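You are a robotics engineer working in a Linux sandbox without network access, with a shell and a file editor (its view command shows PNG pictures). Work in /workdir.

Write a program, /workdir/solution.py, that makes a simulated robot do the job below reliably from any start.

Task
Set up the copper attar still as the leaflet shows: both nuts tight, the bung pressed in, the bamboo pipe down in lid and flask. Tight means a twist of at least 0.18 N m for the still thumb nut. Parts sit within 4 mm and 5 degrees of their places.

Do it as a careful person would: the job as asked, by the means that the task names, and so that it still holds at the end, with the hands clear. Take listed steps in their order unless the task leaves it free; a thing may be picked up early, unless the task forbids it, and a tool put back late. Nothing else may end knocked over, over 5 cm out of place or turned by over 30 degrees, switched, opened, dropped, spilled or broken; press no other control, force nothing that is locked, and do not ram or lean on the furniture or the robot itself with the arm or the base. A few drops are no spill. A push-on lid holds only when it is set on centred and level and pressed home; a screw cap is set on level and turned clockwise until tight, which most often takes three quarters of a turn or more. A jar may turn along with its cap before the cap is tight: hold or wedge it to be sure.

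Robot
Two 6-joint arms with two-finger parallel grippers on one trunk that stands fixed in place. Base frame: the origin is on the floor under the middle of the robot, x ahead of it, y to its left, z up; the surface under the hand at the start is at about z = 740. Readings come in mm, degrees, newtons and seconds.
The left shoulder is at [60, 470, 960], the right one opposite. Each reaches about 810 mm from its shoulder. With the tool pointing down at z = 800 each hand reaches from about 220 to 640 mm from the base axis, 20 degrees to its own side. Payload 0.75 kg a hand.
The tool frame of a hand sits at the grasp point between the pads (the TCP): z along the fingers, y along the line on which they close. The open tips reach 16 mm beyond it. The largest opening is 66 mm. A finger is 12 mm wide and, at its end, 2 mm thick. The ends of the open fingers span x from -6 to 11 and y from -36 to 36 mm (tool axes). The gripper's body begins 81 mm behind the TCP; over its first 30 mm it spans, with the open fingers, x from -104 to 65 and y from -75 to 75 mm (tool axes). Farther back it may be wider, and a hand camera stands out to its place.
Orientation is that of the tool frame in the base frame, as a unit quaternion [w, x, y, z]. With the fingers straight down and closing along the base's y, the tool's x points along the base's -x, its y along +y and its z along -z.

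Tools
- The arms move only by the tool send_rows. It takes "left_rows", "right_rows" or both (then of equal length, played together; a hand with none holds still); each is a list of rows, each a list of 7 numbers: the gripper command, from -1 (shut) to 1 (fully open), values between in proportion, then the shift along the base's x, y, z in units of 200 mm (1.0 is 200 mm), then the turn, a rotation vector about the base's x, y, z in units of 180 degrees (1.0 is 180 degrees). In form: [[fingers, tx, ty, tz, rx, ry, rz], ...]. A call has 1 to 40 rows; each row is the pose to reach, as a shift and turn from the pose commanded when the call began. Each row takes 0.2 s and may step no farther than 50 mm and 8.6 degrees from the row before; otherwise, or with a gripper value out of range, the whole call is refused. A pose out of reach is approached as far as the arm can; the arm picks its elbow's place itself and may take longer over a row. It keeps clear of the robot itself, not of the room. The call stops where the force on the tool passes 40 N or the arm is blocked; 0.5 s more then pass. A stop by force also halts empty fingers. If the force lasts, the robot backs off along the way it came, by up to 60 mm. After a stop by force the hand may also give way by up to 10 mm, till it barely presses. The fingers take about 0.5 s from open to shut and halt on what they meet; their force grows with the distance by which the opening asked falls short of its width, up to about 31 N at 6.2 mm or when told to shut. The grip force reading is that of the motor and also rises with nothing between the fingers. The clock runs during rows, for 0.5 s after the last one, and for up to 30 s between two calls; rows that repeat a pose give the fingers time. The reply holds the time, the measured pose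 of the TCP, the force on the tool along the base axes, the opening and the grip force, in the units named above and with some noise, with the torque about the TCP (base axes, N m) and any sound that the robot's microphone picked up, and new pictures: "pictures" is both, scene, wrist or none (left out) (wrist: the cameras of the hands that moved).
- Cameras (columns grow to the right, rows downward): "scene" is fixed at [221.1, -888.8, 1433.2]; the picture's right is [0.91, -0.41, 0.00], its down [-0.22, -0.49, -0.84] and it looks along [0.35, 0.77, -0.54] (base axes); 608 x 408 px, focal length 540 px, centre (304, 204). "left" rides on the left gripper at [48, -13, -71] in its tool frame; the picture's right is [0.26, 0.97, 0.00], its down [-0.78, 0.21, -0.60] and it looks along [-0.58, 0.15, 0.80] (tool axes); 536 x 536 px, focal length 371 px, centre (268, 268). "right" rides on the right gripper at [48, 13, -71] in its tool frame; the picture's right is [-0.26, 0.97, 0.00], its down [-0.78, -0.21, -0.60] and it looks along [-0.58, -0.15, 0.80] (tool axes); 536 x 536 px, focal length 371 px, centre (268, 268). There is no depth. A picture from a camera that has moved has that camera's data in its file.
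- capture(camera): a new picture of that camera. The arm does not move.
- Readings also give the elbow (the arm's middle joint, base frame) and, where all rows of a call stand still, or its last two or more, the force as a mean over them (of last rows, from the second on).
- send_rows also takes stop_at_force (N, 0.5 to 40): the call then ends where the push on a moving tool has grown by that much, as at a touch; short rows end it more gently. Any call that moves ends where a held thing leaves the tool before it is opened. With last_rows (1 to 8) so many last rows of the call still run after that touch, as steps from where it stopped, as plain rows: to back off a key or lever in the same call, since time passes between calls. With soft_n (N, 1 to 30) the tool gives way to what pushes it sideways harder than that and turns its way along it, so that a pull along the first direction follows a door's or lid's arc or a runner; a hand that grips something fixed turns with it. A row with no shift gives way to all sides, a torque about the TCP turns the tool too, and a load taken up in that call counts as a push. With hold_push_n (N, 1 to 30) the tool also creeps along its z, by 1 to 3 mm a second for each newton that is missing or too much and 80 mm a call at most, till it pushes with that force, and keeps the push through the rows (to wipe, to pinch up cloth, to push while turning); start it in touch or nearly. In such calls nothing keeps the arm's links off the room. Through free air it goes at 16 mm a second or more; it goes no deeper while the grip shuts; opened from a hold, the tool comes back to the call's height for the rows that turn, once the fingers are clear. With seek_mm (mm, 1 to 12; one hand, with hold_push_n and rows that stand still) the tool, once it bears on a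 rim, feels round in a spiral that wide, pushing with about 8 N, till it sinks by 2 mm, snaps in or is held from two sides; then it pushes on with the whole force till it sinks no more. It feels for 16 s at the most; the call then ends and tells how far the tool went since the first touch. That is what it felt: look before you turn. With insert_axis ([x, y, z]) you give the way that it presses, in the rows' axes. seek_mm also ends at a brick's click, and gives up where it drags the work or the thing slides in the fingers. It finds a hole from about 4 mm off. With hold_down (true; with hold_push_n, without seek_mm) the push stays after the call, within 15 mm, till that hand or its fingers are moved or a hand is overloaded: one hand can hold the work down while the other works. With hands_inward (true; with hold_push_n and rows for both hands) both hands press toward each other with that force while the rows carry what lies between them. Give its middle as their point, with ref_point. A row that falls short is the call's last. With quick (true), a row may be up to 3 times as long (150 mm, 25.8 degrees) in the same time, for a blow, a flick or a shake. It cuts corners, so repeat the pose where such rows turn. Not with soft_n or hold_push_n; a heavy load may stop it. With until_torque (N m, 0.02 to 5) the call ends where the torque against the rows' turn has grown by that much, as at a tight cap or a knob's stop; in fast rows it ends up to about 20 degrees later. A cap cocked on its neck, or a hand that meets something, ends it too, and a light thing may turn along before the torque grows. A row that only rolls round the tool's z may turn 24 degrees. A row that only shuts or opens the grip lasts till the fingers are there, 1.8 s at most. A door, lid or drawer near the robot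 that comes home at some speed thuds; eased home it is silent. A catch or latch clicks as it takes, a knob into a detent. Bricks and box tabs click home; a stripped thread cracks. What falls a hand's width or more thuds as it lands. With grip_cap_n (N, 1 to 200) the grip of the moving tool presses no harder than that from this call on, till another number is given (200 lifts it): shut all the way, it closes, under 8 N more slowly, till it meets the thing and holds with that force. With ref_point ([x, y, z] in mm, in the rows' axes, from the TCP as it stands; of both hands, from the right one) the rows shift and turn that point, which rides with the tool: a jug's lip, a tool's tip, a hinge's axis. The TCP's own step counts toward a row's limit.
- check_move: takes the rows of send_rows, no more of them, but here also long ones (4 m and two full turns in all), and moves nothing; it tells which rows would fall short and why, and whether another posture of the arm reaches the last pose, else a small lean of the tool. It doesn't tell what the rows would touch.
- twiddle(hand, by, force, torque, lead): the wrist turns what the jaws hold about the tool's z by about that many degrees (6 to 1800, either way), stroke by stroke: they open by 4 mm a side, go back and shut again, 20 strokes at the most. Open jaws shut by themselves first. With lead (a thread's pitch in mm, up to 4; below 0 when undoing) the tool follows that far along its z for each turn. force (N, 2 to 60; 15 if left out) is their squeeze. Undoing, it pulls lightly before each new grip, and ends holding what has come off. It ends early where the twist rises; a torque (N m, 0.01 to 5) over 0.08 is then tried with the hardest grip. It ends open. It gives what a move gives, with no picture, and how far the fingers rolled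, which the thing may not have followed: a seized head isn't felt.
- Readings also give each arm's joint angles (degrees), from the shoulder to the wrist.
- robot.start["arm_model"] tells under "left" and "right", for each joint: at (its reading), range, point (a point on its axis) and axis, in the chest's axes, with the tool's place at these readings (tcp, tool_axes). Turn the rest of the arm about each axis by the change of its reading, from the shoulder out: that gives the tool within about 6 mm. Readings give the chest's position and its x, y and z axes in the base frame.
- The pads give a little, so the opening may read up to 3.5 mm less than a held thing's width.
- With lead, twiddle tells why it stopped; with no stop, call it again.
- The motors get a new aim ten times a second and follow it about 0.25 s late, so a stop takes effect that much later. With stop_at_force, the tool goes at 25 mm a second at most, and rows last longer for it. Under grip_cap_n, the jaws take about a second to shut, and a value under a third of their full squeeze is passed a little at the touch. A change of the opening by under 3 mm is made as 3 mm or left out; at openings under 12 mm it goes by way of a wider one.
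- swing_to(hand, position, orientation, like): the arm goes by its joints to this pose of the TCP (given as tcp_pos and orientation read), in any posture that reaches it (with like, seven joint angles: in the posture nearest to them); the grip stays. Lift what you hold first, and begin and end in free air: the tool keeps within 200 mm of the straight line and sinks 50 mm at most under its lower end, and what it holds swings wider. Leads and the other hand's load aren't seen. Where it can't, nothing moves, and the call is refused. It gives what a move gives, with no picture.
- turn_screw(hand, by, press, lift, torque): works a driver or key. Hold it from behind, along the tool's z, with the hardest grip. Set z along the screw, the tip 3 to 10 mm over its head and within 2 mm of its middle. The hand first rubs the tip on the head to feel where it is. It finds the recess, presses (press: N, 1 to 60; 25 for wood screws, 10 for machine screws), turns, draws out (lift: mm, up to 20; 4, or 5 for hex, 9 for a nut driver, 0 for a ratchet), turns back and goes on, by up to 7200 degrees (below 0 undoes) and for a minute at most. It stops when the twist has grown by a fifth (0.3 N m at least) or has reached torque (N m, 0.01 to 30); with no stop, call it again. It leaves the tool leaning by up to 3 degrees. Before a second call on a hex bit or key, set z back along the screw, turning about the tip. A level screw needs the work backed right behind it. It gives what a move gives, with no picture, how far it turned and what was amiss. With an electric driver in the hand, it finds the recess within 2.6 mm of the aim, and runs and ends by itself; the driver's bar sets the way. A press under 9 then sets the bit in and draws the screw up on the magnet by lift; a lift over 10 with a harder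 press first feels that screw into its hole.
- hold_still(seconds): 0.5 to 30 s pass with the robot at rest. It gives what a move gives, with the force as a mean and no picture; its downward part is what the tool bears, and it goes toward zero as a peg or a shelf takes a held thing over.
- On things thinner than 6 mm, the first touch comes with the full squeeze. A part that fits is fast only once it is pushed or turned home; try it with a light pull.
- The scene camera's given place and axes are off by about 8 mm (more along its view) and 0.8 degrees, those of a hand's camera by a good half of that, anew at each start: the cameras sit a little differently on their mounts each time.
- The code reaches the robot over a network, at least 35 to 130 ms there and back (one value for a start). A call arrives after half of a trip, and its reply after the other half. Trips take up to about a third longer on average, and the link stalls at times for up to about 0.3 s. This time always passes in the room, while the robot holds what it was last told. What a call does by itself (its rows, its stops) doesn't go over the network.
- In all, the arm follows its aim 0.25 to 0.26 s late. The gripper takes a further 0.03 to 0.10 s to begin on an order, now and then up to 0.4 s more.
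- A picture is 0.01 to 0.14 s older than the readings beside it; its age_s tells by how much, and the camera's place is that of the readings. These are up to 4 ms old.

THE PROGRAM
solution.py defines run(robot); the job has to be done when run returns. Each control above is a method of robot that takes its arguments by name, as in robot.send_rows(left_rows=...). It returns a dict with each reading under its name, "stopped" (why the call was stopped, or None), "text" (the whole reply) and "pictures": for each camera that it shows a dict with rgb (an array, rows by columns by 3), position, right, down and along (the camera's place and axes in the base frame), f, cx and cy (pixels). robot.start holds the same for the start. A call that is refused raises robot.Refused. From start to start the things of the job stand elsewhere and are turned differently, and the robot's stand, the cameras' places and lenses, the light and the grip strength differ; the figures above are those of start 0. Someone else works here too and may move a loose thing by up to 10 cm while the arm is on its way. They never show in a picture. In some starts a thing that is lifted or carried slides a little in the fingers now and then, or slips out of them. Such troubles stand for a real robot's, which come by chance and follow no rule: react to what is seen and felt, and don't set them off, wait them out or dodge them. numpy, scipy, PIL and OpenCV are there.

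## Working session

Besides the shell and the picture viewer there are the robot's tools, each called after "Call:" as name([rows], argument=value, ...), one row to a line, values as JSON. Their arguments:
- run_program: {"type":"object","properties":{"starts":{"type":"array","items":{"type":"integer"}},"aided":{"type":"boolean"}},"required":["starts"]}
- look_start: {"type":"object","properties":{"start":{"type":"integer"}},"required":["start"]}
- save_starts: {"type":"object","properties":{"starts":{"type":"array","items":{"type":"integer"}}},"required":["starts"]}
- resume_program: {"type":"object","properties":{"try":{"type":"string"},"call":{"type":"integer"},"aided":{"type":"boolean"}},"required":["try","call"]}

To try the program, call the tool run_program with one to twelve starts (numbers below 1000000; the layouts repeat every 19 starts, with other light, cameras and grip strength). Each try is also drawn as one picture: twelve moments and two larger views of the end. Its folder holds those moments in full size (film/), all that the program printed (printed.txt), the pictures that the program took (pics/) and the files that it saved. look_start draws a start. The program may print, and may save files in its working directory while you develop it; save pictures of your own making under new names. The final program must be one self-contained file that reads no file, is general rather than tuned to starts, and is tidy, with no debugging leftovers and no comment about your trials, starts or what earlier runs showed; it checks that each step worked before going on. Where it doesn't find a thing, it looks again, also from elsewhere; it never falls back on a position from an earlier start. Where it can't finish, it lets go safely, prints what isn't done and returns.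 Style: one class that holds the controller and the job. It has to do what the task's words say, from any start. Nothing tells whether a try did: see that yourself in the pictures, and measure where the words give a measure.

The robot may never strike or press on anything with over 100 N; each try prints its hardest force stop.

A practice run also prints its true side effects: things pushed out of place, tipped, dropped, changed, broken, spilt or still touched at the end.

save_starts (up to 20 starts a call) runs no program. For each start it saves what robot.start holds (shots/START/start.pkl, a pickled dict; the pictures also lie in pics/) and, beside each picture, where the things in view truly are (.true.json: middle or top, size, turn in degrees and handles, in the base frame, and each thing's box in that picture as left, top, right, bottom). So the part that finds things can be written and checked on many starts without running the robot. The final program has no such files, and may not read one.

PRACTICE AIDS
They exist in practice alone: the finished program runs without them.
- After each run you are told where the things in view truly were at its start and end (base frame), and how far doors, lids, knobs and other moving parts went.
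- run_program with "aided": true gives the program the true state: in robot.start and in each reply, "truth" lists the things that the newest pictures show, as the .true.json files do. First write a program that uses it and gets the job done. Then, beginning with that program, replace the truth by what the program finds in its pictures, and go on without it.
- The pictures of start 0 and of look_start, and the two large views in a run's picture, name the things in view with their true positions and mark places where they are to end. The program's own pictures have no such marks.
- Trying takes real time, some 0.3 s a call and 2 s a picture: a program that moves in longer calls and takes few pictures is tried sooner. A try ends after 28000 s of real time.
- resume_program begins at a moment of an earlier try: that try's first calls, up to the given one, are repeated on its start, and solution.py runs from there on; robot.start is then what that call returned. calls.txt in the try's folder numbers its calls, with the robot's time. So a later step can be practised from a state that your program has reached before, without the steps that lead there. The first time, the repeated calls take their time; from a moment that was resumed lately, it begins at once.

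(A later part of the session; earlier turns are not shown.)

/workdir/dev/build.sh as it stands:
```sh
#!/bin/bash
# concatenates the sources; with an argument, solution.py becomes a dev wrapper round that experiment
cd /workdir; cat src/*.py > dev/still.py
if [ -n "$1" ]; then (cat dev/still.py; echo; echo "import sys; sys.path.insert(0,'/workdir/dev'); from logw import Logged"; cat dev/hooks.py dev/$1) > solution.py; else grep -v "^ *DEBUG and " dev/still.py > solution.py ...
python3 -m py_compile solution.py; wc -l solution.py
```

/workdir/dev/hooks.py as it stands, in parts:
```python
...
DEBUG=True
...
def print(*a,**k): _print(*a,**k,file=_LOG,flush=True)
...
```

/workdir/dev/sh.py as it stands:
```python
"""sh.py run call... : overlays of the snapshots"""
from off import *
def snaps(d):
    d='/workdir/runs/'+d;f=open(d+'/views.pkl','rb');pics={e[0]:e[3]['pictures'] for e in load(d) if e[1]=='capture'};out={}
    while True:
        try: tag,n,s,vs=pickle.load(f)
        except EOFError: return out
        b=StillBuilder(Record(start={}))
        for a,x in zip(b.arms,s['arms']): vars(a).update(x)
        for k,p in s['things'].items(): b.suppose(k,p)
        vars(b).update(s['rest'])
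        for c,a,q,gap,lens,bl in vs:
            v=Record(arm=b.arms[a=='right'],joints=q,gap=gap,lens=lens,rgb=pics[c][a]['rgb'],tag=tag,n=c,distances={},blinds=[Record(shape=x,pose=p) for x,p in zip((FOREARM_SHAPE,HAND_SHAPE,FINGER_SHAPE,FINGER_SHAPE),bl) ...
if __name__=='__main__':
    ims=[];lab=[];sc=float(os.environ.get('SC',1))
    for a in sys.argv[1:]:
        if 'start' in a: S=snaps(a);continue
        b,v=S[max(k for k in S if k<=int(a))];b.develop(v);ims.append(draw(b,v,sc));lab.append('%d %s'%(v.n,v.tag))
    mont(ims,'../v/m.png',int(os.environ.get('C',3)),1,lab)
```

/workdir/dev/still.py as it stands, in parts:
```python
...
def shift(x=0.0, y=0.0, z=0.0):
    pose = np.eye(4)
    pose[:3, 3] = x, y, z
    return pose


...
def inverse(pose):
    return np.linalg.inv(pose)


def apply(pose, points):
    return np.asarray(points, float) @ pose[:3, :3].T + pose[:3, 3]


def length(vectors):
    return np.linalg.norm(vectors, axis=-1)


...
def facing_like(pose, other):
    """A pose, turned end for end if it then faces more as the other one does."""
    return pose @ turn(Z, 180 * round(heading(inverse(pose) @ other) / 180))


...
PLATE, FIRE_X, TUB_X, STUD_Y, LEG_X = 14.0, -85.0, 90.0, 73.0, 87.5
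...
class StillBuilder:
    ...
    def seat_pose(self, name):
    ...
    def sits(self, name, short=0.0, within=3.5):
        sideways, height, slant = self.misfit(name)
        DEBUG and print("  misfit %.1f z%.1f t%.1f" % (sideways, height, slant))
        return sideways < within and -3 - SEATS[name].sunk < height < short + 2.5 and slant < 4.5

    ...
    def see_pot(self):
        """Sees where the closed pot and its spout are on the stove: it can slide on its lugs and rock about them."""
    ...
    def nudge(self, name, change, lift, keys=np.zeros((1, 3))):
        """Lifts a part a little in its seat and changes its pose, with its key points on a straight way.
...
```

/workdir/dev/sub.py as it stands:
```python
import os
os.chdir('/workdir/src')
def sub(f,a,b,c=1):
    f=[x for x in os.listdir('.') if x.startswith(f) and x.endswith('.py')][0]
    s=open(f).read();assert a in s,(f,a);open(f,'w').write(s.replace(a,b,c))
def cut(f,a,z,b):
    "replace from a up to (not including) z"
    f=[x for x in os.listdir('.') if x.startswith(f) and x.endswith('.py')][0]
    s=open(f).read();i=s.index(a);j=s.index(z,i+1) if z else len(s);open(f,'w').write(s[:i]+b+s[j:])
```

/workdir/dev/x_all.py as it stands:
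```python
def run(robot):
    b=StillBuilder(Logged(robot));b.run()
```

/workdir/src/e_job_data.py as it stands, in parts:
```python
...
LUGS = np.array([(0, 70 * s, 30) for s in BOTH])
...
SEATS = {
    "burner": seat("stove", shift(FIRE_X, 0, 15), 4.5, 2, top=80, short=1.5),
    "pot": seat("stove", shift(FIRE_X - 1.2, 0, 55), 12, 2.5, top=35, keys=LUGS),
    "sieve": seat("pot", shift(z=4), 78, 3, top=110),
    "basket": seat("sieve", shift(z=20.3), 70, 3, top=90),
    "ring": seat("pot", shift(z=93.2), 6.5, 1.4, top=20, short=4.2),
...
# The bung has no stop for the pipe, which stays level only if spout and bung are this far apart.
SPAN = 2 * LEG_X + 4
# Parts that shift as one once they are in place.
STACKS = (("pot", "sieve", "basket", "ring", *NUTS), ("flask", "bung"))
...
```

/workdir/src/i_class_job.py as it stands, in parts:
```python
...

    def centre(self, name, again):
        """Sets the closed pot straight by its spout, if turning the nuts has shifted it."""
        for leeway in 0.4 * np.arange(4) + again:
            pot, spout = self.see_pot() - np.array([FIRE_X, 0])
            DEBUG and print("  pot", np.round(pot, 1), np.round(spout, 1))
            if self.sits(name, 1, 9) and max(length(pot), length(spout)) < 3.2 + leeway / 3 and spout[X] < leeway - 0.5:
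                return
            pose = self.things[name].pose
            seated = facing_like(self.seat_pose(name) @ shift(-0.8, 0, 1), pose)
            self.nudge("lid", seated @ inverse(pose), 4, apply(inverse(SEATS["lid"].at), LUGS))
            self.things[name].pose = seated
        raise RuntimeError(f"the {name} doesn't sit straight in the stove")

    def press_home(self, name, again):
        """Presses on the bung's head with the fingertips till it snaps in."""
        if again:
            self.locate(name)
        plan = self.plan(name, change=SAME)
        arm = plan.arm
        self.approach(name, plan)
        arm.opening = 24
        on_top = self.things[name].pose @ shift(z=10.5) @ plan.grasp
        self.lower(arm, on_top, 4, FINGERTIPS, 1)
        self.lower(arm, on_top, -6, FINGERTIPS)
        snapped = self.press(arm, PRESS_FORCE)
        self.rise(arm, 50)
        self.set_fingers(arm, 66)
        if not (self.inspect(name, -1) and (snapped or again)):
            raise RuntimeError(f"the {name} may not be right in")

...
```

```bash
cd /workdir; grep -n "FIRE_X\|TUB_X" src/b*.py | head -5; for s in 128 117; do awk '/saved centr_pot/{f=1} /saved insta_tub/{f=0} f' runs/055_start$s/dev.txt | cut -c1-700; done; grep -h "span\|inspect.*" runs/05[235]_*/dev.txt >/dev/null; for d in runs/05[235]_*; do echo -n "$d: "; grep -o "span.*" $d/dev.txt | tail -1 | tr '\n' ' '; grep -o "misfit.*" $d/dev.txt | tail -1; done
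```

```text
74:PLATE, FIRE_X, TUB_X, STUD_Y, LEG_X = 14.0, -85.0, 90.0, 73.0, 87.5
79:        turned(COPPER, [(63.8, 14), (76, 14), (76, 93), (73.8, 95), (65.2, 95), (63.5, 93)], shift(FIRE_X)),
80:        tube(ANY, 24, 27.5, 14, 19.3, shift(FIRE_X)), tube(COPPER, 53.8, 59.8, 14, 20.7, shift(TUB_X))),
== saved centr_pot call 833 t=1592 cpu 150
  stove [0.78, 0.85]  lid [0.68, 0.73]  lid [0.67, 0.71]  nut 1 [0.72, 0.78]  nut 2 [0.66, 0.85]  pot [0.4 3.9] [0.4 5.1]
  misfit 6.8 z-0.8 t0.1
 plan lid left cost 3.6 tilt 21 w 26 at (514,84,895) lean 0 
  confirm#840 0.78 35.8/2.0 21.1/1.1!3 9.5/1.6 3.3/0.9 4.7/1.6 |  confirm#846 0.60 4.7/1.2 3.8/0.9!1 0.4/0.6 | 0.5/1.9 0.4/3.6 0.5/4.9 3.7/3.5 4.3/2.2 | 1.1/5.8 1.7/2.5 -0.6/2.0 -0.6/1.8 0.5/5.5 4.9/3.6 6.1/2.9 5.6/3.5 1.1/1.4 1.1/3.0 SAT [ 0.3 -1.9  3.8 -0.5 -5.1  0.1] 12.0/5.6 11.9/5.4 12.0/3.6 11.7/2.0 11.0/0.8 | 10.8/1.1 10.8/1.8 10.7/1.2 10.9/1.4 | 10.0/6.0 10.0/6.1 8.1/7.8!3 7.9/4.6 7.8/5.2 7.6/5.0 7.6/5.1 7.6/5.0!2 7.6/4.8 7.6/4.8 7.5/4.7!4 1.0/9.4 0.4/7.8 1.6/11.4 3.3/10.7 8.4/7.1 9.6/4.3 10.3/1.4 10.2/2.9 7.6/2.8 7.1/2.2 | 5.1/1.5 0.7/1.3 0.7/1.3 0.7/1.3 0.7/1.3 0.4/1.3 0.5/1.1 0.5/1.1 0.5/1.1 0.5/1.2 0.5/1.1 |  stove [0.84, 0.88]  lid [0.72, 0.85]  lid [0.92, 0.88]  nut 1 [0.89, 0.
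  misfit 4.9 z0.7 t0.4
 plan lid left cost 3.6 tilt 21 w 26 at (512,84,897) lean 0 
  confirm#917 0.97 35.3/0.7 19.9/0.1 11.4/0.2 8.8/0.2 5.5/0.4 |  confirm#923 0.98 4.0/1.2 0.2/1.3 -0.8/1.6 -2.4/2.1 -2.0/1.1 -1.9/0.7 | 0.1/0.3 0.4/3.1 1.2/5.5 4.8/3.8 4.8/3.8 5.3/1.4 5.4/2.1 5.2/3.5 4.5/3.3 4.0/1.6 | 0.5/3.3 1.0/2.4 1.1/2.3 1.1/2.8 1.4/4.1 1.5/3.7 2.1/4.2 4.2/1.4 | 2.8/3.4 2.6/3.2 2.7/3.1 3.0/1.5 2.9/1.9 2.7/1.5 2.6/1.1 2.1/1.0 1.9/2.0 |  stove [0.9, 0.88]  lid [0.62, 0.76]  lid [0.94, 0.92]  nut 1 [0.82, 0.8]  nut 2 [0.78, 0.9]  pot [0.2 1.2] [1.3 2.2]
  misfit 5.0 z0.8 t0.3
 plan lid left cost 3.6 tilt 21 w 26 at (512,83,896) lean 0 
  confirm#973 0.96 36.0/2.1 15.6/0.4 9.1/0.9 8.8/0.7 6.7/1.2 |  confirm#979 0.97 6.0/0.9 1.8/0.9 2.0/0.5 -1.4/1.0 | 0.0/3.0 0.7/5.0 0.7/5.1 1.5/4.5 2.0/2.4 | 0.6/2.2 0.7/1.1 0.9/1.1 0.9/0.6 1.4/1.8 2.2/5.6 2.3/4.5 3.0/2.2 SAT [ 0.2 -2.   3.8 -0.  -5.2 -0.1] 7.8/5.1 7.9/5.4 7.2/3.8 7.1/3.6 7.0/3.9 6.9/3.9 5.3/3.9 3.9/4.2 | 2.5/3.7 2.5/3.6 1.3/0.9 1.2/1.4 1.4/0.5 1.4/0.5 1.4/0.5 1.0/1.4 0.5/2.2 0.5/2.2 0.5/2.2 0.6/2.2 1.4/1.9 1.4/1.9 1.4/1.8 1.3/0.8 0.7/2.7 0.7/1.4 |  stove [0.93, 0.89]  lid [0.72, 0.84]  lid [0.92, 0.89]  nut 1 [0.9, 0.86]  nut 2 [0.87, 0.86]  pot [1.1 0.4] [1.1 0.7]
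  misfit 4.3 z0.7 t0.4
 plan lid left cost 3.6 tilt 21 w 26 at (510,84,896) lean 0 
  confirm#1034 0.96 38.2/2.0 31.3/1.0 18.3/0.7 9.4/1.0 8.9/0.7 7.1/1.7 4.7/0.6 |  confirm#1042 0.97 2.2/0.5 -0.1/1.0 -0.0/0.2 | 0.1/0.3 0.4/4.3 0.5/4.6 3.4/4.0 3.7/4.0 4.8/1.4 5.3/3.0 5.3/3.5 3.1/2.4 | 0.9/3.6 0.9/3.6 1.7/1.3 | 1.8/0.7 2.3/0.8 2.3/0.4 2.3/0.2 3.7/1.7 2.9/1.5 1.4/0.5 1.3/0.5 0.8/1.8 0.7/2.0 0.7/2.0 0.6/1.9 0.7/1.9 0.7/1.9 0.7/1.1 |Setback: the pot doesn't sit straight in the stove.
  stove [0.92, 0.89]  lid [0.74, 0.83]  lid [0.92, 0.9]  nut 1 [0.89, 0.89]  nut 2 [0.85, 0.88]  pot [1.1 0.3] [1.1 0.9]
  misfit 4.9 z0.7 t0.0
 plan lid left cost 3.6 tilt 21 w 26 at (510,84,897) lean 0 
  confirm#1087 0.94 33.1/1.7 15.8/0.5 13.3/0.8 8.7/0.4 8.6/0.2 7.5/0.1 6.7/0.2 |  confirm#1095 0.97 0.4/0.3 | 0.5/2.6 0.5/4.5 0.6/4.9 2.2/5.2 5.7/2.3 1.8/0.8 | 0.8/4.8 6.6/2.7 7.2/0.8 6.4/3.3 6.4/3.3 0.9/2.3 1.9/4.2 2.2/3.8 4.1/1.2 | 4.5/3.4 3.7/3.8 1.1/2.6 1.1/2.6 0.9/3.3 1.2/3.5 1.2/3.3 1.2/3.2 0.8/1.8 0.8/1.8 0.8/1.7 0.8/1.7 0.7/3.1 0.7/3.2 0.7/3.2 0.7/3.0 0.7/3.0 0.7/3.1 0.6/2.7 0.6/2.8 0.5/2.7 0.7/2.9 |  stove [0.89, 0.87]  lid [0.52, 0.83]  lid [0.92, 0.9]  nut 1 [0.9, 0.91]  nut 2 [0.78, 0.79]  pot [ 1.2 -2.2] [ 1.2 -2. ]
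  misfit 5.4 z0.5 t0.3
 plan lid left cost 3.6 tilt 21 w 26 at (507,83,897) lean 0 
  confirm#1146 0.97 38.7/2.0 20.3/1.0 10.1/1.2 7.7/1.1 7.6/1.5 4.9/0.6 |  confirm#1153 0.98 2.3/0.9 0.5/1.1 0.6/0.5 | 0.1/1.6 0.1/2.1 0.2/2.6 0.3/2.6 0.7/3.0 0.7/3.0 1.5/6.2 2.2/3.3 2.2/3.3 2.3/3.0 2.3/2.8 | 0.9/1.8 1.2/1.9 SAT [-0.2 -2.4  4.8  0.3 -5.6 -0.2] 10.9/4.8 10.1/1.9 7.7/1.8 5.1/2.0 3.9/1.7 | 3.0/2.2 1.8/1.7 1.6/1.1 1.0/0.5 1.0/0.4 0.8/1.5 0.7/1.5 0.7/1.7 0.7/1.5 0.7/1.5 0.8/1.2 0.8/1.1 0.9/0.9 0.9/0.8 0.9/0.8 0.9/0.8 0.9/0.9 0.9/0.9 0.9/0.9 0.8/0.8 |  stove [0.92, 0.89]  lid [0.72, 0.8]  lid [0.88, 0.89]  nut 1 [0.91, 0.9]  nut 2 [0.85, 0.81]  pot [1.5 1.2] [1.6 1.5]
  misfit 4.8 z0.5 t0.2
 plan lid left cost 3.6 tilt 21 w 26 at (511,83,896) lean 0 
  confirm#1206 0.96 34.3/2.0 19.6/1.1 11.8/0.8 8.5/0.8 3.9/0.6 |  confirm#1212 0.97 3.3/0.5 1.8/0.5 0.8/0.3 | -0.0/3.7 0.5/5.6 0.3/4.6 0.3/4.4 0.3/3.2 1.5/5.9 1.5/6.0 3.3/2.5 | 0.1/2.9 0.5/2.3 3.1/2.3 SAT [ 0.  -2.3  4.9  0.2 -5.7  0. ] 9.7/4.8 8.4/2.3 5.4/2.3 5.3/2.3 4.8/5.0 4.9/4.5 5.1/3.8 3.4/3.8 | 3.5/3.6 3.5/3.6 2.3/1.4 2.2/1.5 1.8/2.2 1.6/2.1 1.6/2.6 1.3/2.4 1.3/2.9 |  stove [0.93, 0.89]  lid [0.69, 0.82]  lid [0.94, 0.91]  nut 1 [0.93, 0.87]  nut 2 [0.82, 0.87]  pot [2.3 2.7] [1.3 2.3]
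  misfit 5.3 z0.6 t0.1

== saved centr_pot call 843 t=1664 cpu 171
  stove [0.91, 0.88]  lid [0.74, 0.78]  lid [0.89, 0.88]  nut 1 [0.74, 0.73]  nut 2 [0.92, 0.91]  pot [0.5 0.4] [0.9 0.7]
  misfit 5.7 z0.4 t0.8
 plan lid left cost 3.5 tilt 16 w 26 at (529,110,897) lean 1 
  confirm#851 0.83 36.4/1.8!2 19.9/2.3 8.9/1.3 8.1/0.5 5.3/0.3 |  confirm#857 0.83 -0.4/0.6 | 0.2/5.1 0.3/6.3 0.7/4.2 0.9/2.4 0.9/2.4 1.4/4.8 1.5/4.5 2.0/1.2 | 0.5/1.1 SAT [ 0.2 -2.1  4.4 -0.1 -5.2  0.4] 10.6/4.7 8.7/3.2 6.1/3.7 2.3/4.5 | 2.3/4.6 0.4/3.8 0.4/3.7 0.4/3.9 1.0/1.9 1.1/0.7 1.1/0.7 1.1/0.7 1.1/0.7 1.0/1.0 0.8/1.8 0.8/1.8 0.3/0.3 |  stove [0.91, 0.86]  lid [0.8, 0.78]  lid [0.9, 0.89]  nut 1 [0.81, 0.86]  nut 2 [0.7, 0.86]  pot [-0.7  0. ] [0.4 1. ]
  misfit 2.9 z0.4 t0.4
 plan lid left cost 3.4 tilt 16 w 26 at (529,111,897) lean 1 
  confirm#901 0.95 34.2/5.3 16.3/0.4 8.6/0.3 8.7/0.4 2.8/1.2 3.8/2.3 |  confirm#908 0.94 3.9/1.6 2.5/0.8 1.8/0.8 -1.2/0.3 | 0.3/4.5 0.5/5.2 0.2/2.0 0.3/2.2 SAT [ 0.4 -2.   4.  -0.2 -3.6  0.6] 1.9/8.1 | 0.9/7.8 0.4/3.6 SAT [ 0.2 -2.6  5.3  0.1 -4.7  0.2] 5.8/8.9 5.9/7.4 3.1/6.9 | 1.2/6.2 1.6/5.8 1.6/5.7 0.6/0.5 |  stove [0.91, 0.88]  lid [0.8, 0.81]  lid [0.93, 0.91]  nut 1 [0.92, 0.86]  nut 2 [0.86, 0.87]  pot [-0.5  0.3] [0.3 1. ]
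  misfit 3.9 z0.4 t0.6
 plan lid left cost 3.4 tilt 16 w 26 at (529,111,897) lean 1 
  confirm#943 0.89 29.3/5.9 16.2/1.5 7.6/1.4 3.1/1.1 7.0/1.8 7.5/1.2 7.8/0.4 8.1/1.6 1.9/0.3 4.5/1.8 |  confirm#954 0.88 4.6/0.4 3.7/0.8 -0.7/0.4 | 0.5/5.5 1.1/5.9 4.1/3.3 0.6/1.7 0.9/2.2 0.4/2.6 4.2/3.9 9.4/1.5 2.3/1.5 | 2.9/4.3 0.5/3.3 2.6/3.5 SAT [ 0.3 -2.3  4.5  0.  -5.2  0.2] 5.8/6.6 6.1/4.8 6.2/4.6 6.2/4.6 6.2/4.5 5.1/3.5 2.8/4.5 | 2.7/4.5 0.7/3.4 0.5/2.0 0.5/2.0 0.5/2.0 0.5/2.3 0.6/1.4 0.8/0.6 1.1/1.4 1.1/1.3 1.1/1.4 0.8/2.1 0.8/1.7 0.8/2.0 0.8/2.1 0.8/2.0 0.9/1.1 1.6/2.9 0.8/0.9 |  stove [0.89, 0.87]  lid [0.74, 0.8]  lid [0.9, 0.89]  nut 1 [0.75, 0.87]  nut 2 [0.89, 0.86]  pot [0.5 0.8] [1.  1.3]
  misfit 6.0 z0.2 t0.7
 plan lid left cost 3.5 tilt 16 w 26 at (529,110,896) lean 1 
  confirm#1012 0.85 31.9/5.8 12.6/0.6 8.6/1.1 6.7/1.5 |  confirm#1017 0.79 7.0/2.1 6.1/1.2 4.0/0.2 0.7/0.5 | 0.1/0.3 0.6/1.8 2.7/6.3 2.7/5.0 5.7/3.1 5.4/4.7 2.5/2.1 | 1.2/4.8 3.7/3.1 4.7/2.5 4.9/0.9 4.9/0.9 5.5/3.1 4.4/2.2 1.2/1.1 2.4/4.6 3.1/0.4 | 1.7/2.0 0.8/3.0 0.6/1.7 0.6/1.6 0.2/1.6 0.2/1.4 0.2/1.4 0.2/1.4 0.4/0.9 |Setback: the pot doesn't sit straight in the stove.
  stove [0.87, 0.84]  lid [0.83, 0.8]  lid [0.91, 0.89]  nut 1 [0.87, 0.83]  nut 2 [0.87, 0.89]  pot [-0.9  1.4] [0.  1.8]
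  misfit 2.3 z0.3 t0.3

runs/052_start100: span [-86.1   0.1] [91.6 -1.6] [91.6 -0.2] misfit 0.9 z-3.0 t1.7
runs/052_start103: span [-84.1  -0.2] [91.2 -0.7] [91.8 -0.5] misfit 2.6 z-3.3 t2.4
runs/052_start106: span [-85.5   1.3] [91.3  0.3] [91.8  1.3] misfit 2.2 z-4.7 t2.4
runs/052_start108: span [-84.9   1. ] [91.  -0.8] [92.3 -0.8] misfit 1.2 z-3.5 t1.6
runs/052_start110: span [-85.2  -1.3] [90.8  0.3] [92.4  0.8] misfit 1.3 z-4.2 t1.3
runs/052_start72: span [-85.5  -0.8] [92.6  0. ] [91.6 -0.4] misfit 1.7 z-4.0 t1.5
runs/052_start96: span [-86.5   0.7] [91.6  0.3] [92.8  0.8] misfit 0.9 z-2.6 t0.6
runs/052_start97: span [-87.2   1.1] [90.9 -0.9] [92.1  1. ] misfit 0.4 z-2.3 t0.7
runs/052_start99: span [-86.3   0.8] [91.7 -0. ] [91.9  0.4] misfit 0.9 z-2.5 t0.7
runs/053_start100: span [-85.9  -1.3] [91.4  0.2] [92.4  0.9] misfit 0.7 z-3.5 t1.2
runs/053_start110: span [-85.    1.6] [90.7  0.8] [90.9  1.4] misfit 0.5 z0.5 t0.7
runs/053_start111: span [-84.8   0.5] [92.   0.6] [92.3  1.9] misfit 0.8 z-3.2 t1.5
runs/053_start112: span [-88.4   0.3] [89.8 -0.9] [91.2 -1.2] misfit 0.2 z-1.0 t0.1
runs/053_start113: span [-86.3   0.6] [92.  -0.2] [93.2  0.3] misfit 0.6 z-1.9 t0.4
runs/053_start114: misfit 1.0 z-6.8 t0.8
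runs/053_start117: misfit 14.9 z-15.3 t56.2
runs/053_start120: span [-85.4   1.5] [92.7  0.5] [92.4  1.1] misfit 1.8 z-4.4 t2.0
runs/053_start72: misfit 195.5 z-125.4 t177.6
runs/055_start114: span [-86.4   0.7] [90.8  1.2] [92.1  0.6] misfit 0.8 z-2.8 t0.8
runs/055_start117: span [-84.5   1.3] [90.9 -1.2] [92.2 -1.1] misfit 1.0 z-3.8 t1.5
runs/055_start121: misfit 181.0 z-148.3 t0.0
runs/055_start122: runs/055_start123: span [-84.7   1.1] [92.4  0.5] [91.8  1.6] misfit 1.3 z-3.3 t1.5
runs/055_start124: misfit 4.0 z1.4 t0.2
runs/055_start125: span [-85.2  -0.7] [92.  -0.6] [92.5 -0.7] misfit 0.9 z-2.2 t0.7
runs/055_start126: misfit 423.1 z-15.0 t0.0
runs/055_start128: span [-83.5   2.5] [91.3  0.3] [92.3  1.5] misfit 2.4 z-5.7 t3.2
```

```bash
cd /workdir; for d in runs/04[89]_* runs/05[0235]_*; do s=${d##*start}; o=$(awk '/saved centr_pot/{f=1} /saved insta_tub/{f=0} f' $d/dev.txt | grep -o "  pot \[[^]]*\] \[[^]]*\]\|plan lid [a-z]*" | sed 's/  pot //; s/plan lid \(.\).*/\1/; s/\[ */[/g; s/  */ /g' | tr '\n' ' '); [ -n "$o" ] && echo "${d#runs/} L$((s%19)): $o"; done; sed -n 74,110p src/b_parts.py
```

```text
048_start15 L15: [0. -0.3] [1.5 -1.7] r [-2.5 -0.2] [-1.2 -1.5] 
049_start41 L3: [-0.7 -0.3] [-0.9 0.2] 
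049_start44 L6: [0.5 3.4] [0.5 4.4] l [-0.8 -1.2] [-0.9 0.6] 
049_start45 L7: [1.2 0.8] [-0.9 2.4] 
049_start46 L8: [-0.1 2.4] [-0.2 2.7] l [0.4 0.3] [0.3 0.5] l [-0.1 0.3] [-0.4 0.8] 
049_start47 L9: [0.6 -1. ] [0.7 -0.8] l [-0.7 -0.7] [-0.5 -0.4] 
049_start51 L13: [0.3 3.8] [0.4 4.3] l [-1.6 -0.6] [-0.8 0.1] 
049_start54 L16: [-0.1 -3.5] [-0.2 -4.7] l [-1.7 1.6] [-0.9 1. ] 
049_start55 L17: [-0.5 -0. ] [1. 0.1] r [-0.1 -2.5] [0.8 -0.4] r [-1.3 -0.3] [-0.8 0.8] 
049_start56 L18: [1.5 -3.4] [1.1 -4.1] l [-0.5 1.1] [-0.7 1.3] 
050_start57 L0: [1.3 4.8] [1.4 5. ] l [-1.6 -0.2] [-0.8 0.3] 
050_start69 L12: [1.2 2.8] [1.1 5.3] r [1. -3.6] [1.2 -3. ] r [0.8 0.2] [-0.1 0.6] 
050_start71 L14: [0.5 3.7] [0.6 4. ] l [0.4 1.8] [0.5 2.1] l [0.3 -0.5] [0.3 -0.1] l [-0.1 -0.1] [-0.1 0.2] 
050_start75 L18: [0.7 2.2] [-0.4 1.6] l [-0.8 2.3] [-2.2 0.7] 
050_start86 L10: [0.3 0. ] [0.4 0.4] l [-1.5 0.7] [-0.6 1.1] 
050_start94 L18: [-0.1 -3.9] [-0.8 -2.6] l [-0.8 -1.1] [-1.1 0.6] 
052_start100 L5: [0.1 2.6] [-0.4 3.2] l [-0.7 -1.5] [-1. -0.3] 
052_start103 L8: [-0.5 0.5] [-0.7 0.3] 
052_start106 L11: [0.1 4.3] [1.2 5.4] l [0.4 0.5] [-0.1 0.5] l [-1.7 -0.6] [-0.8 1.3] 
052_start108 L13: [0.3 0.5] [0.4 1.8] l [-0.3 -0.6] [-0.1 0.5] l [0.1 -0.8] [0.2 0.8] 
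052_start110 L15: [0.2 -3.9] [1.4 -5.4] r [-1.1 0.1] [-0.2 -1.1] 
052_start72 L15: [0.2 -2.5] [1.4 -3.4] r [-2.4 0.6] [-0.6 -1.1] 
052_start96 L1: [0.4 1.3] [0.4 1.4] l [-1.1 0.6] [-1.6 0.6] 
052_start97 L2: [0.3 3.5] [-0.6 5. ] l [-0.8 -1.1] [-2.1 0.8] 
052_start99 L4: [0.3 -2.4] [0.4 -2.3] l [-1.8 0.3] [-1.4 0.7] 
053_start100 L5: [0.9 -4.6] [0.3 -5.2] l [-1.7 -1.3] [-0.8 -1.2] 
053_start110 L15: [0.2 2.3] [1.5 1. ] r [-1.1 2.5] [-0.5 1.4] 
053_start111 L16: [0.6 1.2] [1.1 1.6] l [-0.3 -0.2] [0.3 0.6] l [-1.2 -0.6] [-0.2 0.2] 
053_start112 L17: [0.1 4.2] [-1. 4.6] r [-2.5 0. ] [-3. 0.4] 
053_start113 L18: [0.4 -3.8] [-0.9 -2.6] l [-0.8 -0.4] [-1.4 0.6] 
053_start120 L6: [1. 4.5] [1.4 4.8] l [-0.1 -1.6] [0.4 -0.2] l [-1. 1.] [-0.8 1.2] 
055_start114 L0: [-0.1 4. ] [-1.1 4.2] l [-0.2 0.5] [-0.8 0.9] 
055_start117 L3: [0.5 0.4] [0.9 0.7] l [-0.7 0. ] [0.4 1. ] l [-0.5 0.3] [0.3 1. ] l [0.5 0.8] [1. 1.3] l [-0.9 1.4] [0. 1.8] 
055_start123 L9: [0.7 4.1] [1.3 5.1] l [-0.3 0.4] [-0.1 1. ] 
055_start125 L11: [0.6 4.9] [0.8 5.1] l [-0.8 -0.9] [-0.3 -0.6] 
055_start128 L14: [0.4 3.9] [0.4 5.1] l [0.7 2.2] [0.8 2.6] l [0.2 1.2] [1.3 2.2] l [1.1 0.4] [1.1 0.7] l [1.1 0.3] [1.1 0.9] l [1.2 -2.2] [1.2 -2. ] l [1.5 1.2] [1.6 1.5] l [2.3 2.7] [1.3 2.3] 
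PLATE, FIRE_X, TUB_X, STUD_Y, LEG_X = 14.0, -85.0, 90.0, 73.0, 87.5
BOTH = (1, -1)
SHAPES = dict(
    stove=solid(
        360, block(ANY, (-170, 170), (-85, 85), (0, 14)),
        turned(COPPER, [(63.8, 14), (76, 14), (76, 93), (73.8, 95), (65.2, 95), (63.5, 93)], shift(FIRE_X)),
        tube(ANY, 24, 27.5, 14, 19.3, shift(FIRE_X)), tube(COPPER, 53.8, 59.8, 14, 20.7, shift(TUB_X))),
    leaflet=solid(
        360, block(PALE, (-210, 210), (0, 299), (-2, 0), shift(0, -96, 1) @ turn(X, 62))),
    pot=solid(
        180, turned(COPPER, [(0, 0), (36, 0), (48.6, 8.8), (56.8, 21), (59.4, 38), (58.3, 54), (54.3, 69.6),
                             (48.4, 83), (48.4, 90), (62, 90), (62, 93.2), (48.7, 93.2), (48.9, 99.6),
                             (46, 99.6), (46, 82), (55, 54), (54, 21), (33, 3), (0, 3)]),
        *(tube(STEEL, 0, 3, 93.2, 121, shift(y=s * STUD_Y)) for s in BOTH),
        *(block(YELLOW, (-11, 11), (61 * s, 84 * s), (90, 93.2)) for s in BOTH),
        *(block(YELLOW | WOOD | COPPER, (-10, 10), (58 * s, 82 * s), (29.1, 33)) for s in BOTH)),
    lid=solid(
        180, turned(COPPER, [(10.5, 0), (62, 0), (62, 3), (46.8, 3), (41, 12.9), (27, 24.6), (13, 29.2),
                             (13, 52), (10.5, 52)]),
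        *(block(YELLOW, (-11, 11), (61 * s, 85.5 * s), (0, 3)) for s in BOTH),
        *(tube(YELLOW, 0, 4, 2.9, 3.05, shift(y=s * STUD_Y)) for s in BOTH)),
    tub=solid(0, turned(BLUE, [(0, 0), (51.4, 0), (60, 64), (56.7, 64), (48.7, 4), (30, 4), (30, 10.5),
                               (27, 10.5), (27, 4), (0, 4)])),
    flask=solid(0, turned(COPPER, [(0, 0), (24.2, 0), (24.5, 9.3), (35.1, 21), (40.7, 36.3), (41, 49.7),
                                   (35.4, 66.8), (14.7, 87.6), (14.7, 120.8), (16.5, 122), (16.7, 125.2),
                                   (11.5, 125.2), (11.5, 20), (0, 20)])),
    basket=solid(
        0, tube(YELLOW | WOOD | PINK, 37.6, 40, 0, 42), tube(YELLOW | WOOD, 6.1, 9.5, 0, 60),
        tube(PINK, 9.5, 37.6, 33, 36)),
    ring=solid(0, turned(PALE, [(52.5, 0), (58.7, 0), (61, 2.3), (61, 5.7), (58.7, 8), (52.5, 8),
                                (50.2, 5.7), (50.2, 2.3)])),
    rack=solid(
        360, block(WOOD, (-110, 110), (-25, 25), (0, 10)),
        block(WOOD, (-18, 18), (-18, 18), (10, 84), shift(-LEG_X)),
        block(WOOD, (-18, 18), (-18, 18), (10, 27.5), shift(LEG_X))),
    pipe=solid(
        360, cane((-LEG_X, 56), (-LEG_X, 98), True), cane((-LEG_X, 98), (-77.5, 106.1)),
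```

```bash
cd /workdir/dev; cat > ed.py <<'E'
from sub import *
cut('i','    def centre(','    def press_home(','''    def centre(self, name, again):
        """Sets the closed pot straight by its spout, if turning the nuts has shifted it.

        The spout is to stand a little to the side away from the tub, for the pipe's sake. The load
        bends the arm, so each further try allows for what the last one was off by.
        """
        aim = SPOUT_X
        for count in range(6):
            leeway = again + 0.3 * count
            pot, spout = self.see_pot() - np.array([FIRE_X, 0])
            DEBUG and print("  pot", np.round(pot, 1), np.round(spout, 1))
            central = max(length(pot), length(spout)) < 3.2 + leeway / 3
            if central and spout[X] < SPOUT_X + 0.5 + leeway and self.sits(name, 1, 9):
                return
            if count:
                aim = np.clip(aim - np.clip(0.6 * (spout[X] - SPOUT_X), -1, 1), -4, 2)
            pose = self.things[name].pose
            seated = facing_like(self.seat_pose(name) @ shift(aim, 0, 1), pose)
            self.nudge("lid", seated @ inverse(pose), 4, apply(inverse(SEATS["lid"].at), LUGS))
            self.things[name].pose = seated
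        raise RuntimeError(f"the {name} doesn't sit straight in the stove")

''')
sub('e',"SPAN = 2 * LEG_X + 4\n","SPAN, SPOUT_X = 2 * LEG_X + 4, -1.0\n")
E
python3 ed.py; cd ..; sed -n '/def centre/,/def press_home/p' src/i_class_job.py; cat dev/fake.py | head -40; bash dev/build.sh x_all.py
```

```text
    def centre(self, name, again):
        """Sets the closed pot straight by its spout, if turning the nuts has shifted it.

        The spout is to stand a little to the side away from the tub, for the pipe's sake. The load
        bends the arm, so each further try allows for what the last one was off by.
        """
        aim = SPOUT_X
        for count in range(6):
            leeway = again + 0.3 * count
            pot, spout = self.see_pot() - np.array([FIRE_X, 0])
            DEBUG and print("  pot", np.round(pot, 1), np.round(spout, 1))
            central = max(length(pot), length(spout)) < 3.2 + leeway / 3
            if central and spout[X] < SPOUT_X + 0.5 + leeway and self.sits(name, 1, 9):
                return
            if count:
                aim = np.clip(aim - np.clip(0.6 * (spout[X] - SPOUT_X), -1, 1), -4, 2)
            pose = self.things[name].pose
            seated = facing_like(self.seat_pose(name) @ shift(aim, 0, 1), pose)
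            self.nudge("lid", seated @ inverse(pose), 4, apply(inverse(SEATS["lid"].at), LUGS))
            self.things[name].pose = seated
        raise RuntimeError(f"the {name} doesn't sit straight in the stove")

    def press_home(self, name, again):
"a kinematic stand-in for the robot, to catch slips of the pen"
from sh import *
import still
class Fake:
    class Refused(Exception): pass
    def __init__(s,b): s.n=0;s.b=b;s.cmd={a.name:a.command.copy() for a in b.arms};s.gap={a.name:66. for a in b.arms}
    def r(s):
        s.n+=1;o=dict(stopped=None,text='',time_s=0,heard='snap')
        for a in s.b.arms:
            q=joint_angles(a.side,s.cmd[a.name]);sag,fr=servo_lag(q);P=tool_pose(a.side,q+sag-fr*a.slack);n=a.name
            w=a.plan.hold.width-1.5 if a.plan else 0
            o.update({n+'_tcp_pos':P[:3,3],n+'_orientation':Rotation.from_matrix(P[:3,:3]).as_quat()[[3,0,1,2]],n+'_wrist_force':[0,0,0],n+'_mean force':[0,0,0],
              n+'_torque':[0,0,0.4*any(6<t.turns and not s.b.is_tight(k) for k,t in s.b.threads.items())],n+'_finger_gap':24 if abs(s.gap[n]-18)<.01 else max(s.gap[n],w)})
        return o
    def send_rows(s,**k):
        for n in s.cmd:
            if n+'_rows' in k:
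                r=np.array(k[n+'_rows'][-1]);s.gap[n]=33*(r[0]+1);s.cmd[n]=about(s.cmd[n][:3,3],motion(r[1:]*np.repeat([200,180],3)))@s.cmd[n]
        return s.r()
    def swing_to(s,hand,position,orientation):
        P=shift(*position);P[:3,:3]=Rotation.from_quat(np.array(orientation)[[1,2,3,0]]).as_matrix();s.cmd[hand]=P;return s.r()
b=StillBuilder(Record(start={}));_s=pickle.load(open('/workdir/runs/047_start4/state_insta_burner.pkl','rb'))
for a,x in zip(b.arms,_s['arms']): vars(a).update(x)
for k,p in _s['things'].items(): b.suppose(k,p)
b.outlying=distance_from([t for n,t in b.things.items() if n!='leaflet'])
b.robot=Fake(b);b.reply=b.robot.r();rng=np.random.default_rng(1);still.DEBUG=False
b.photograph=lambda arm:Record(arm=arm,joints=b.joints(arm))
def refit(views,names,spread,frame=None):
    n=names[0]
    if n in SEATS and not any(a.held==n for a in b.arms) and b.misfit(n)[0]<8: b.things[n].pose=shift(*rng.normal(size=2)*(.3+1.5*(n in('lid','flask') and 'nut 2' in b.built and n in b.built)))@b.seat_pose(n)@turn(Z,heading(inverse(b.seat_pose(n))@b.things[n].pose))
    return .9
b.refit=refit;b.best_pose=lambda *a,**k:.9
for m in ('nudge','install','clamp','centre','line_up'):
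    def w(f):
        def g(*a): print(f.__name__,a[0],flush=True);return f(*a)
        g.__name__=f.__name__;return g
    setattr(b,m,w(getattr(b,m)))
_l=b.lower
def low(arm,goal,*a):
    try: return _l(arm,goal,*a)
2199 solution.py
```

```bash
cd /workdir/dev; python3 - <<'E'
from sub import *
sub('i',"-1, 1), -4, 2)","-1, 1), -3, 2)")
E
cd ..; bash dev/build.sh x_all.py; cd dev; timeout 500 python3 fake.py | tail -8
```

```text
2199 solution.py
nudge flask
nudge flask
nudge flask
install pipe
The still is set up.
nudge tub
nudge lid
924
```

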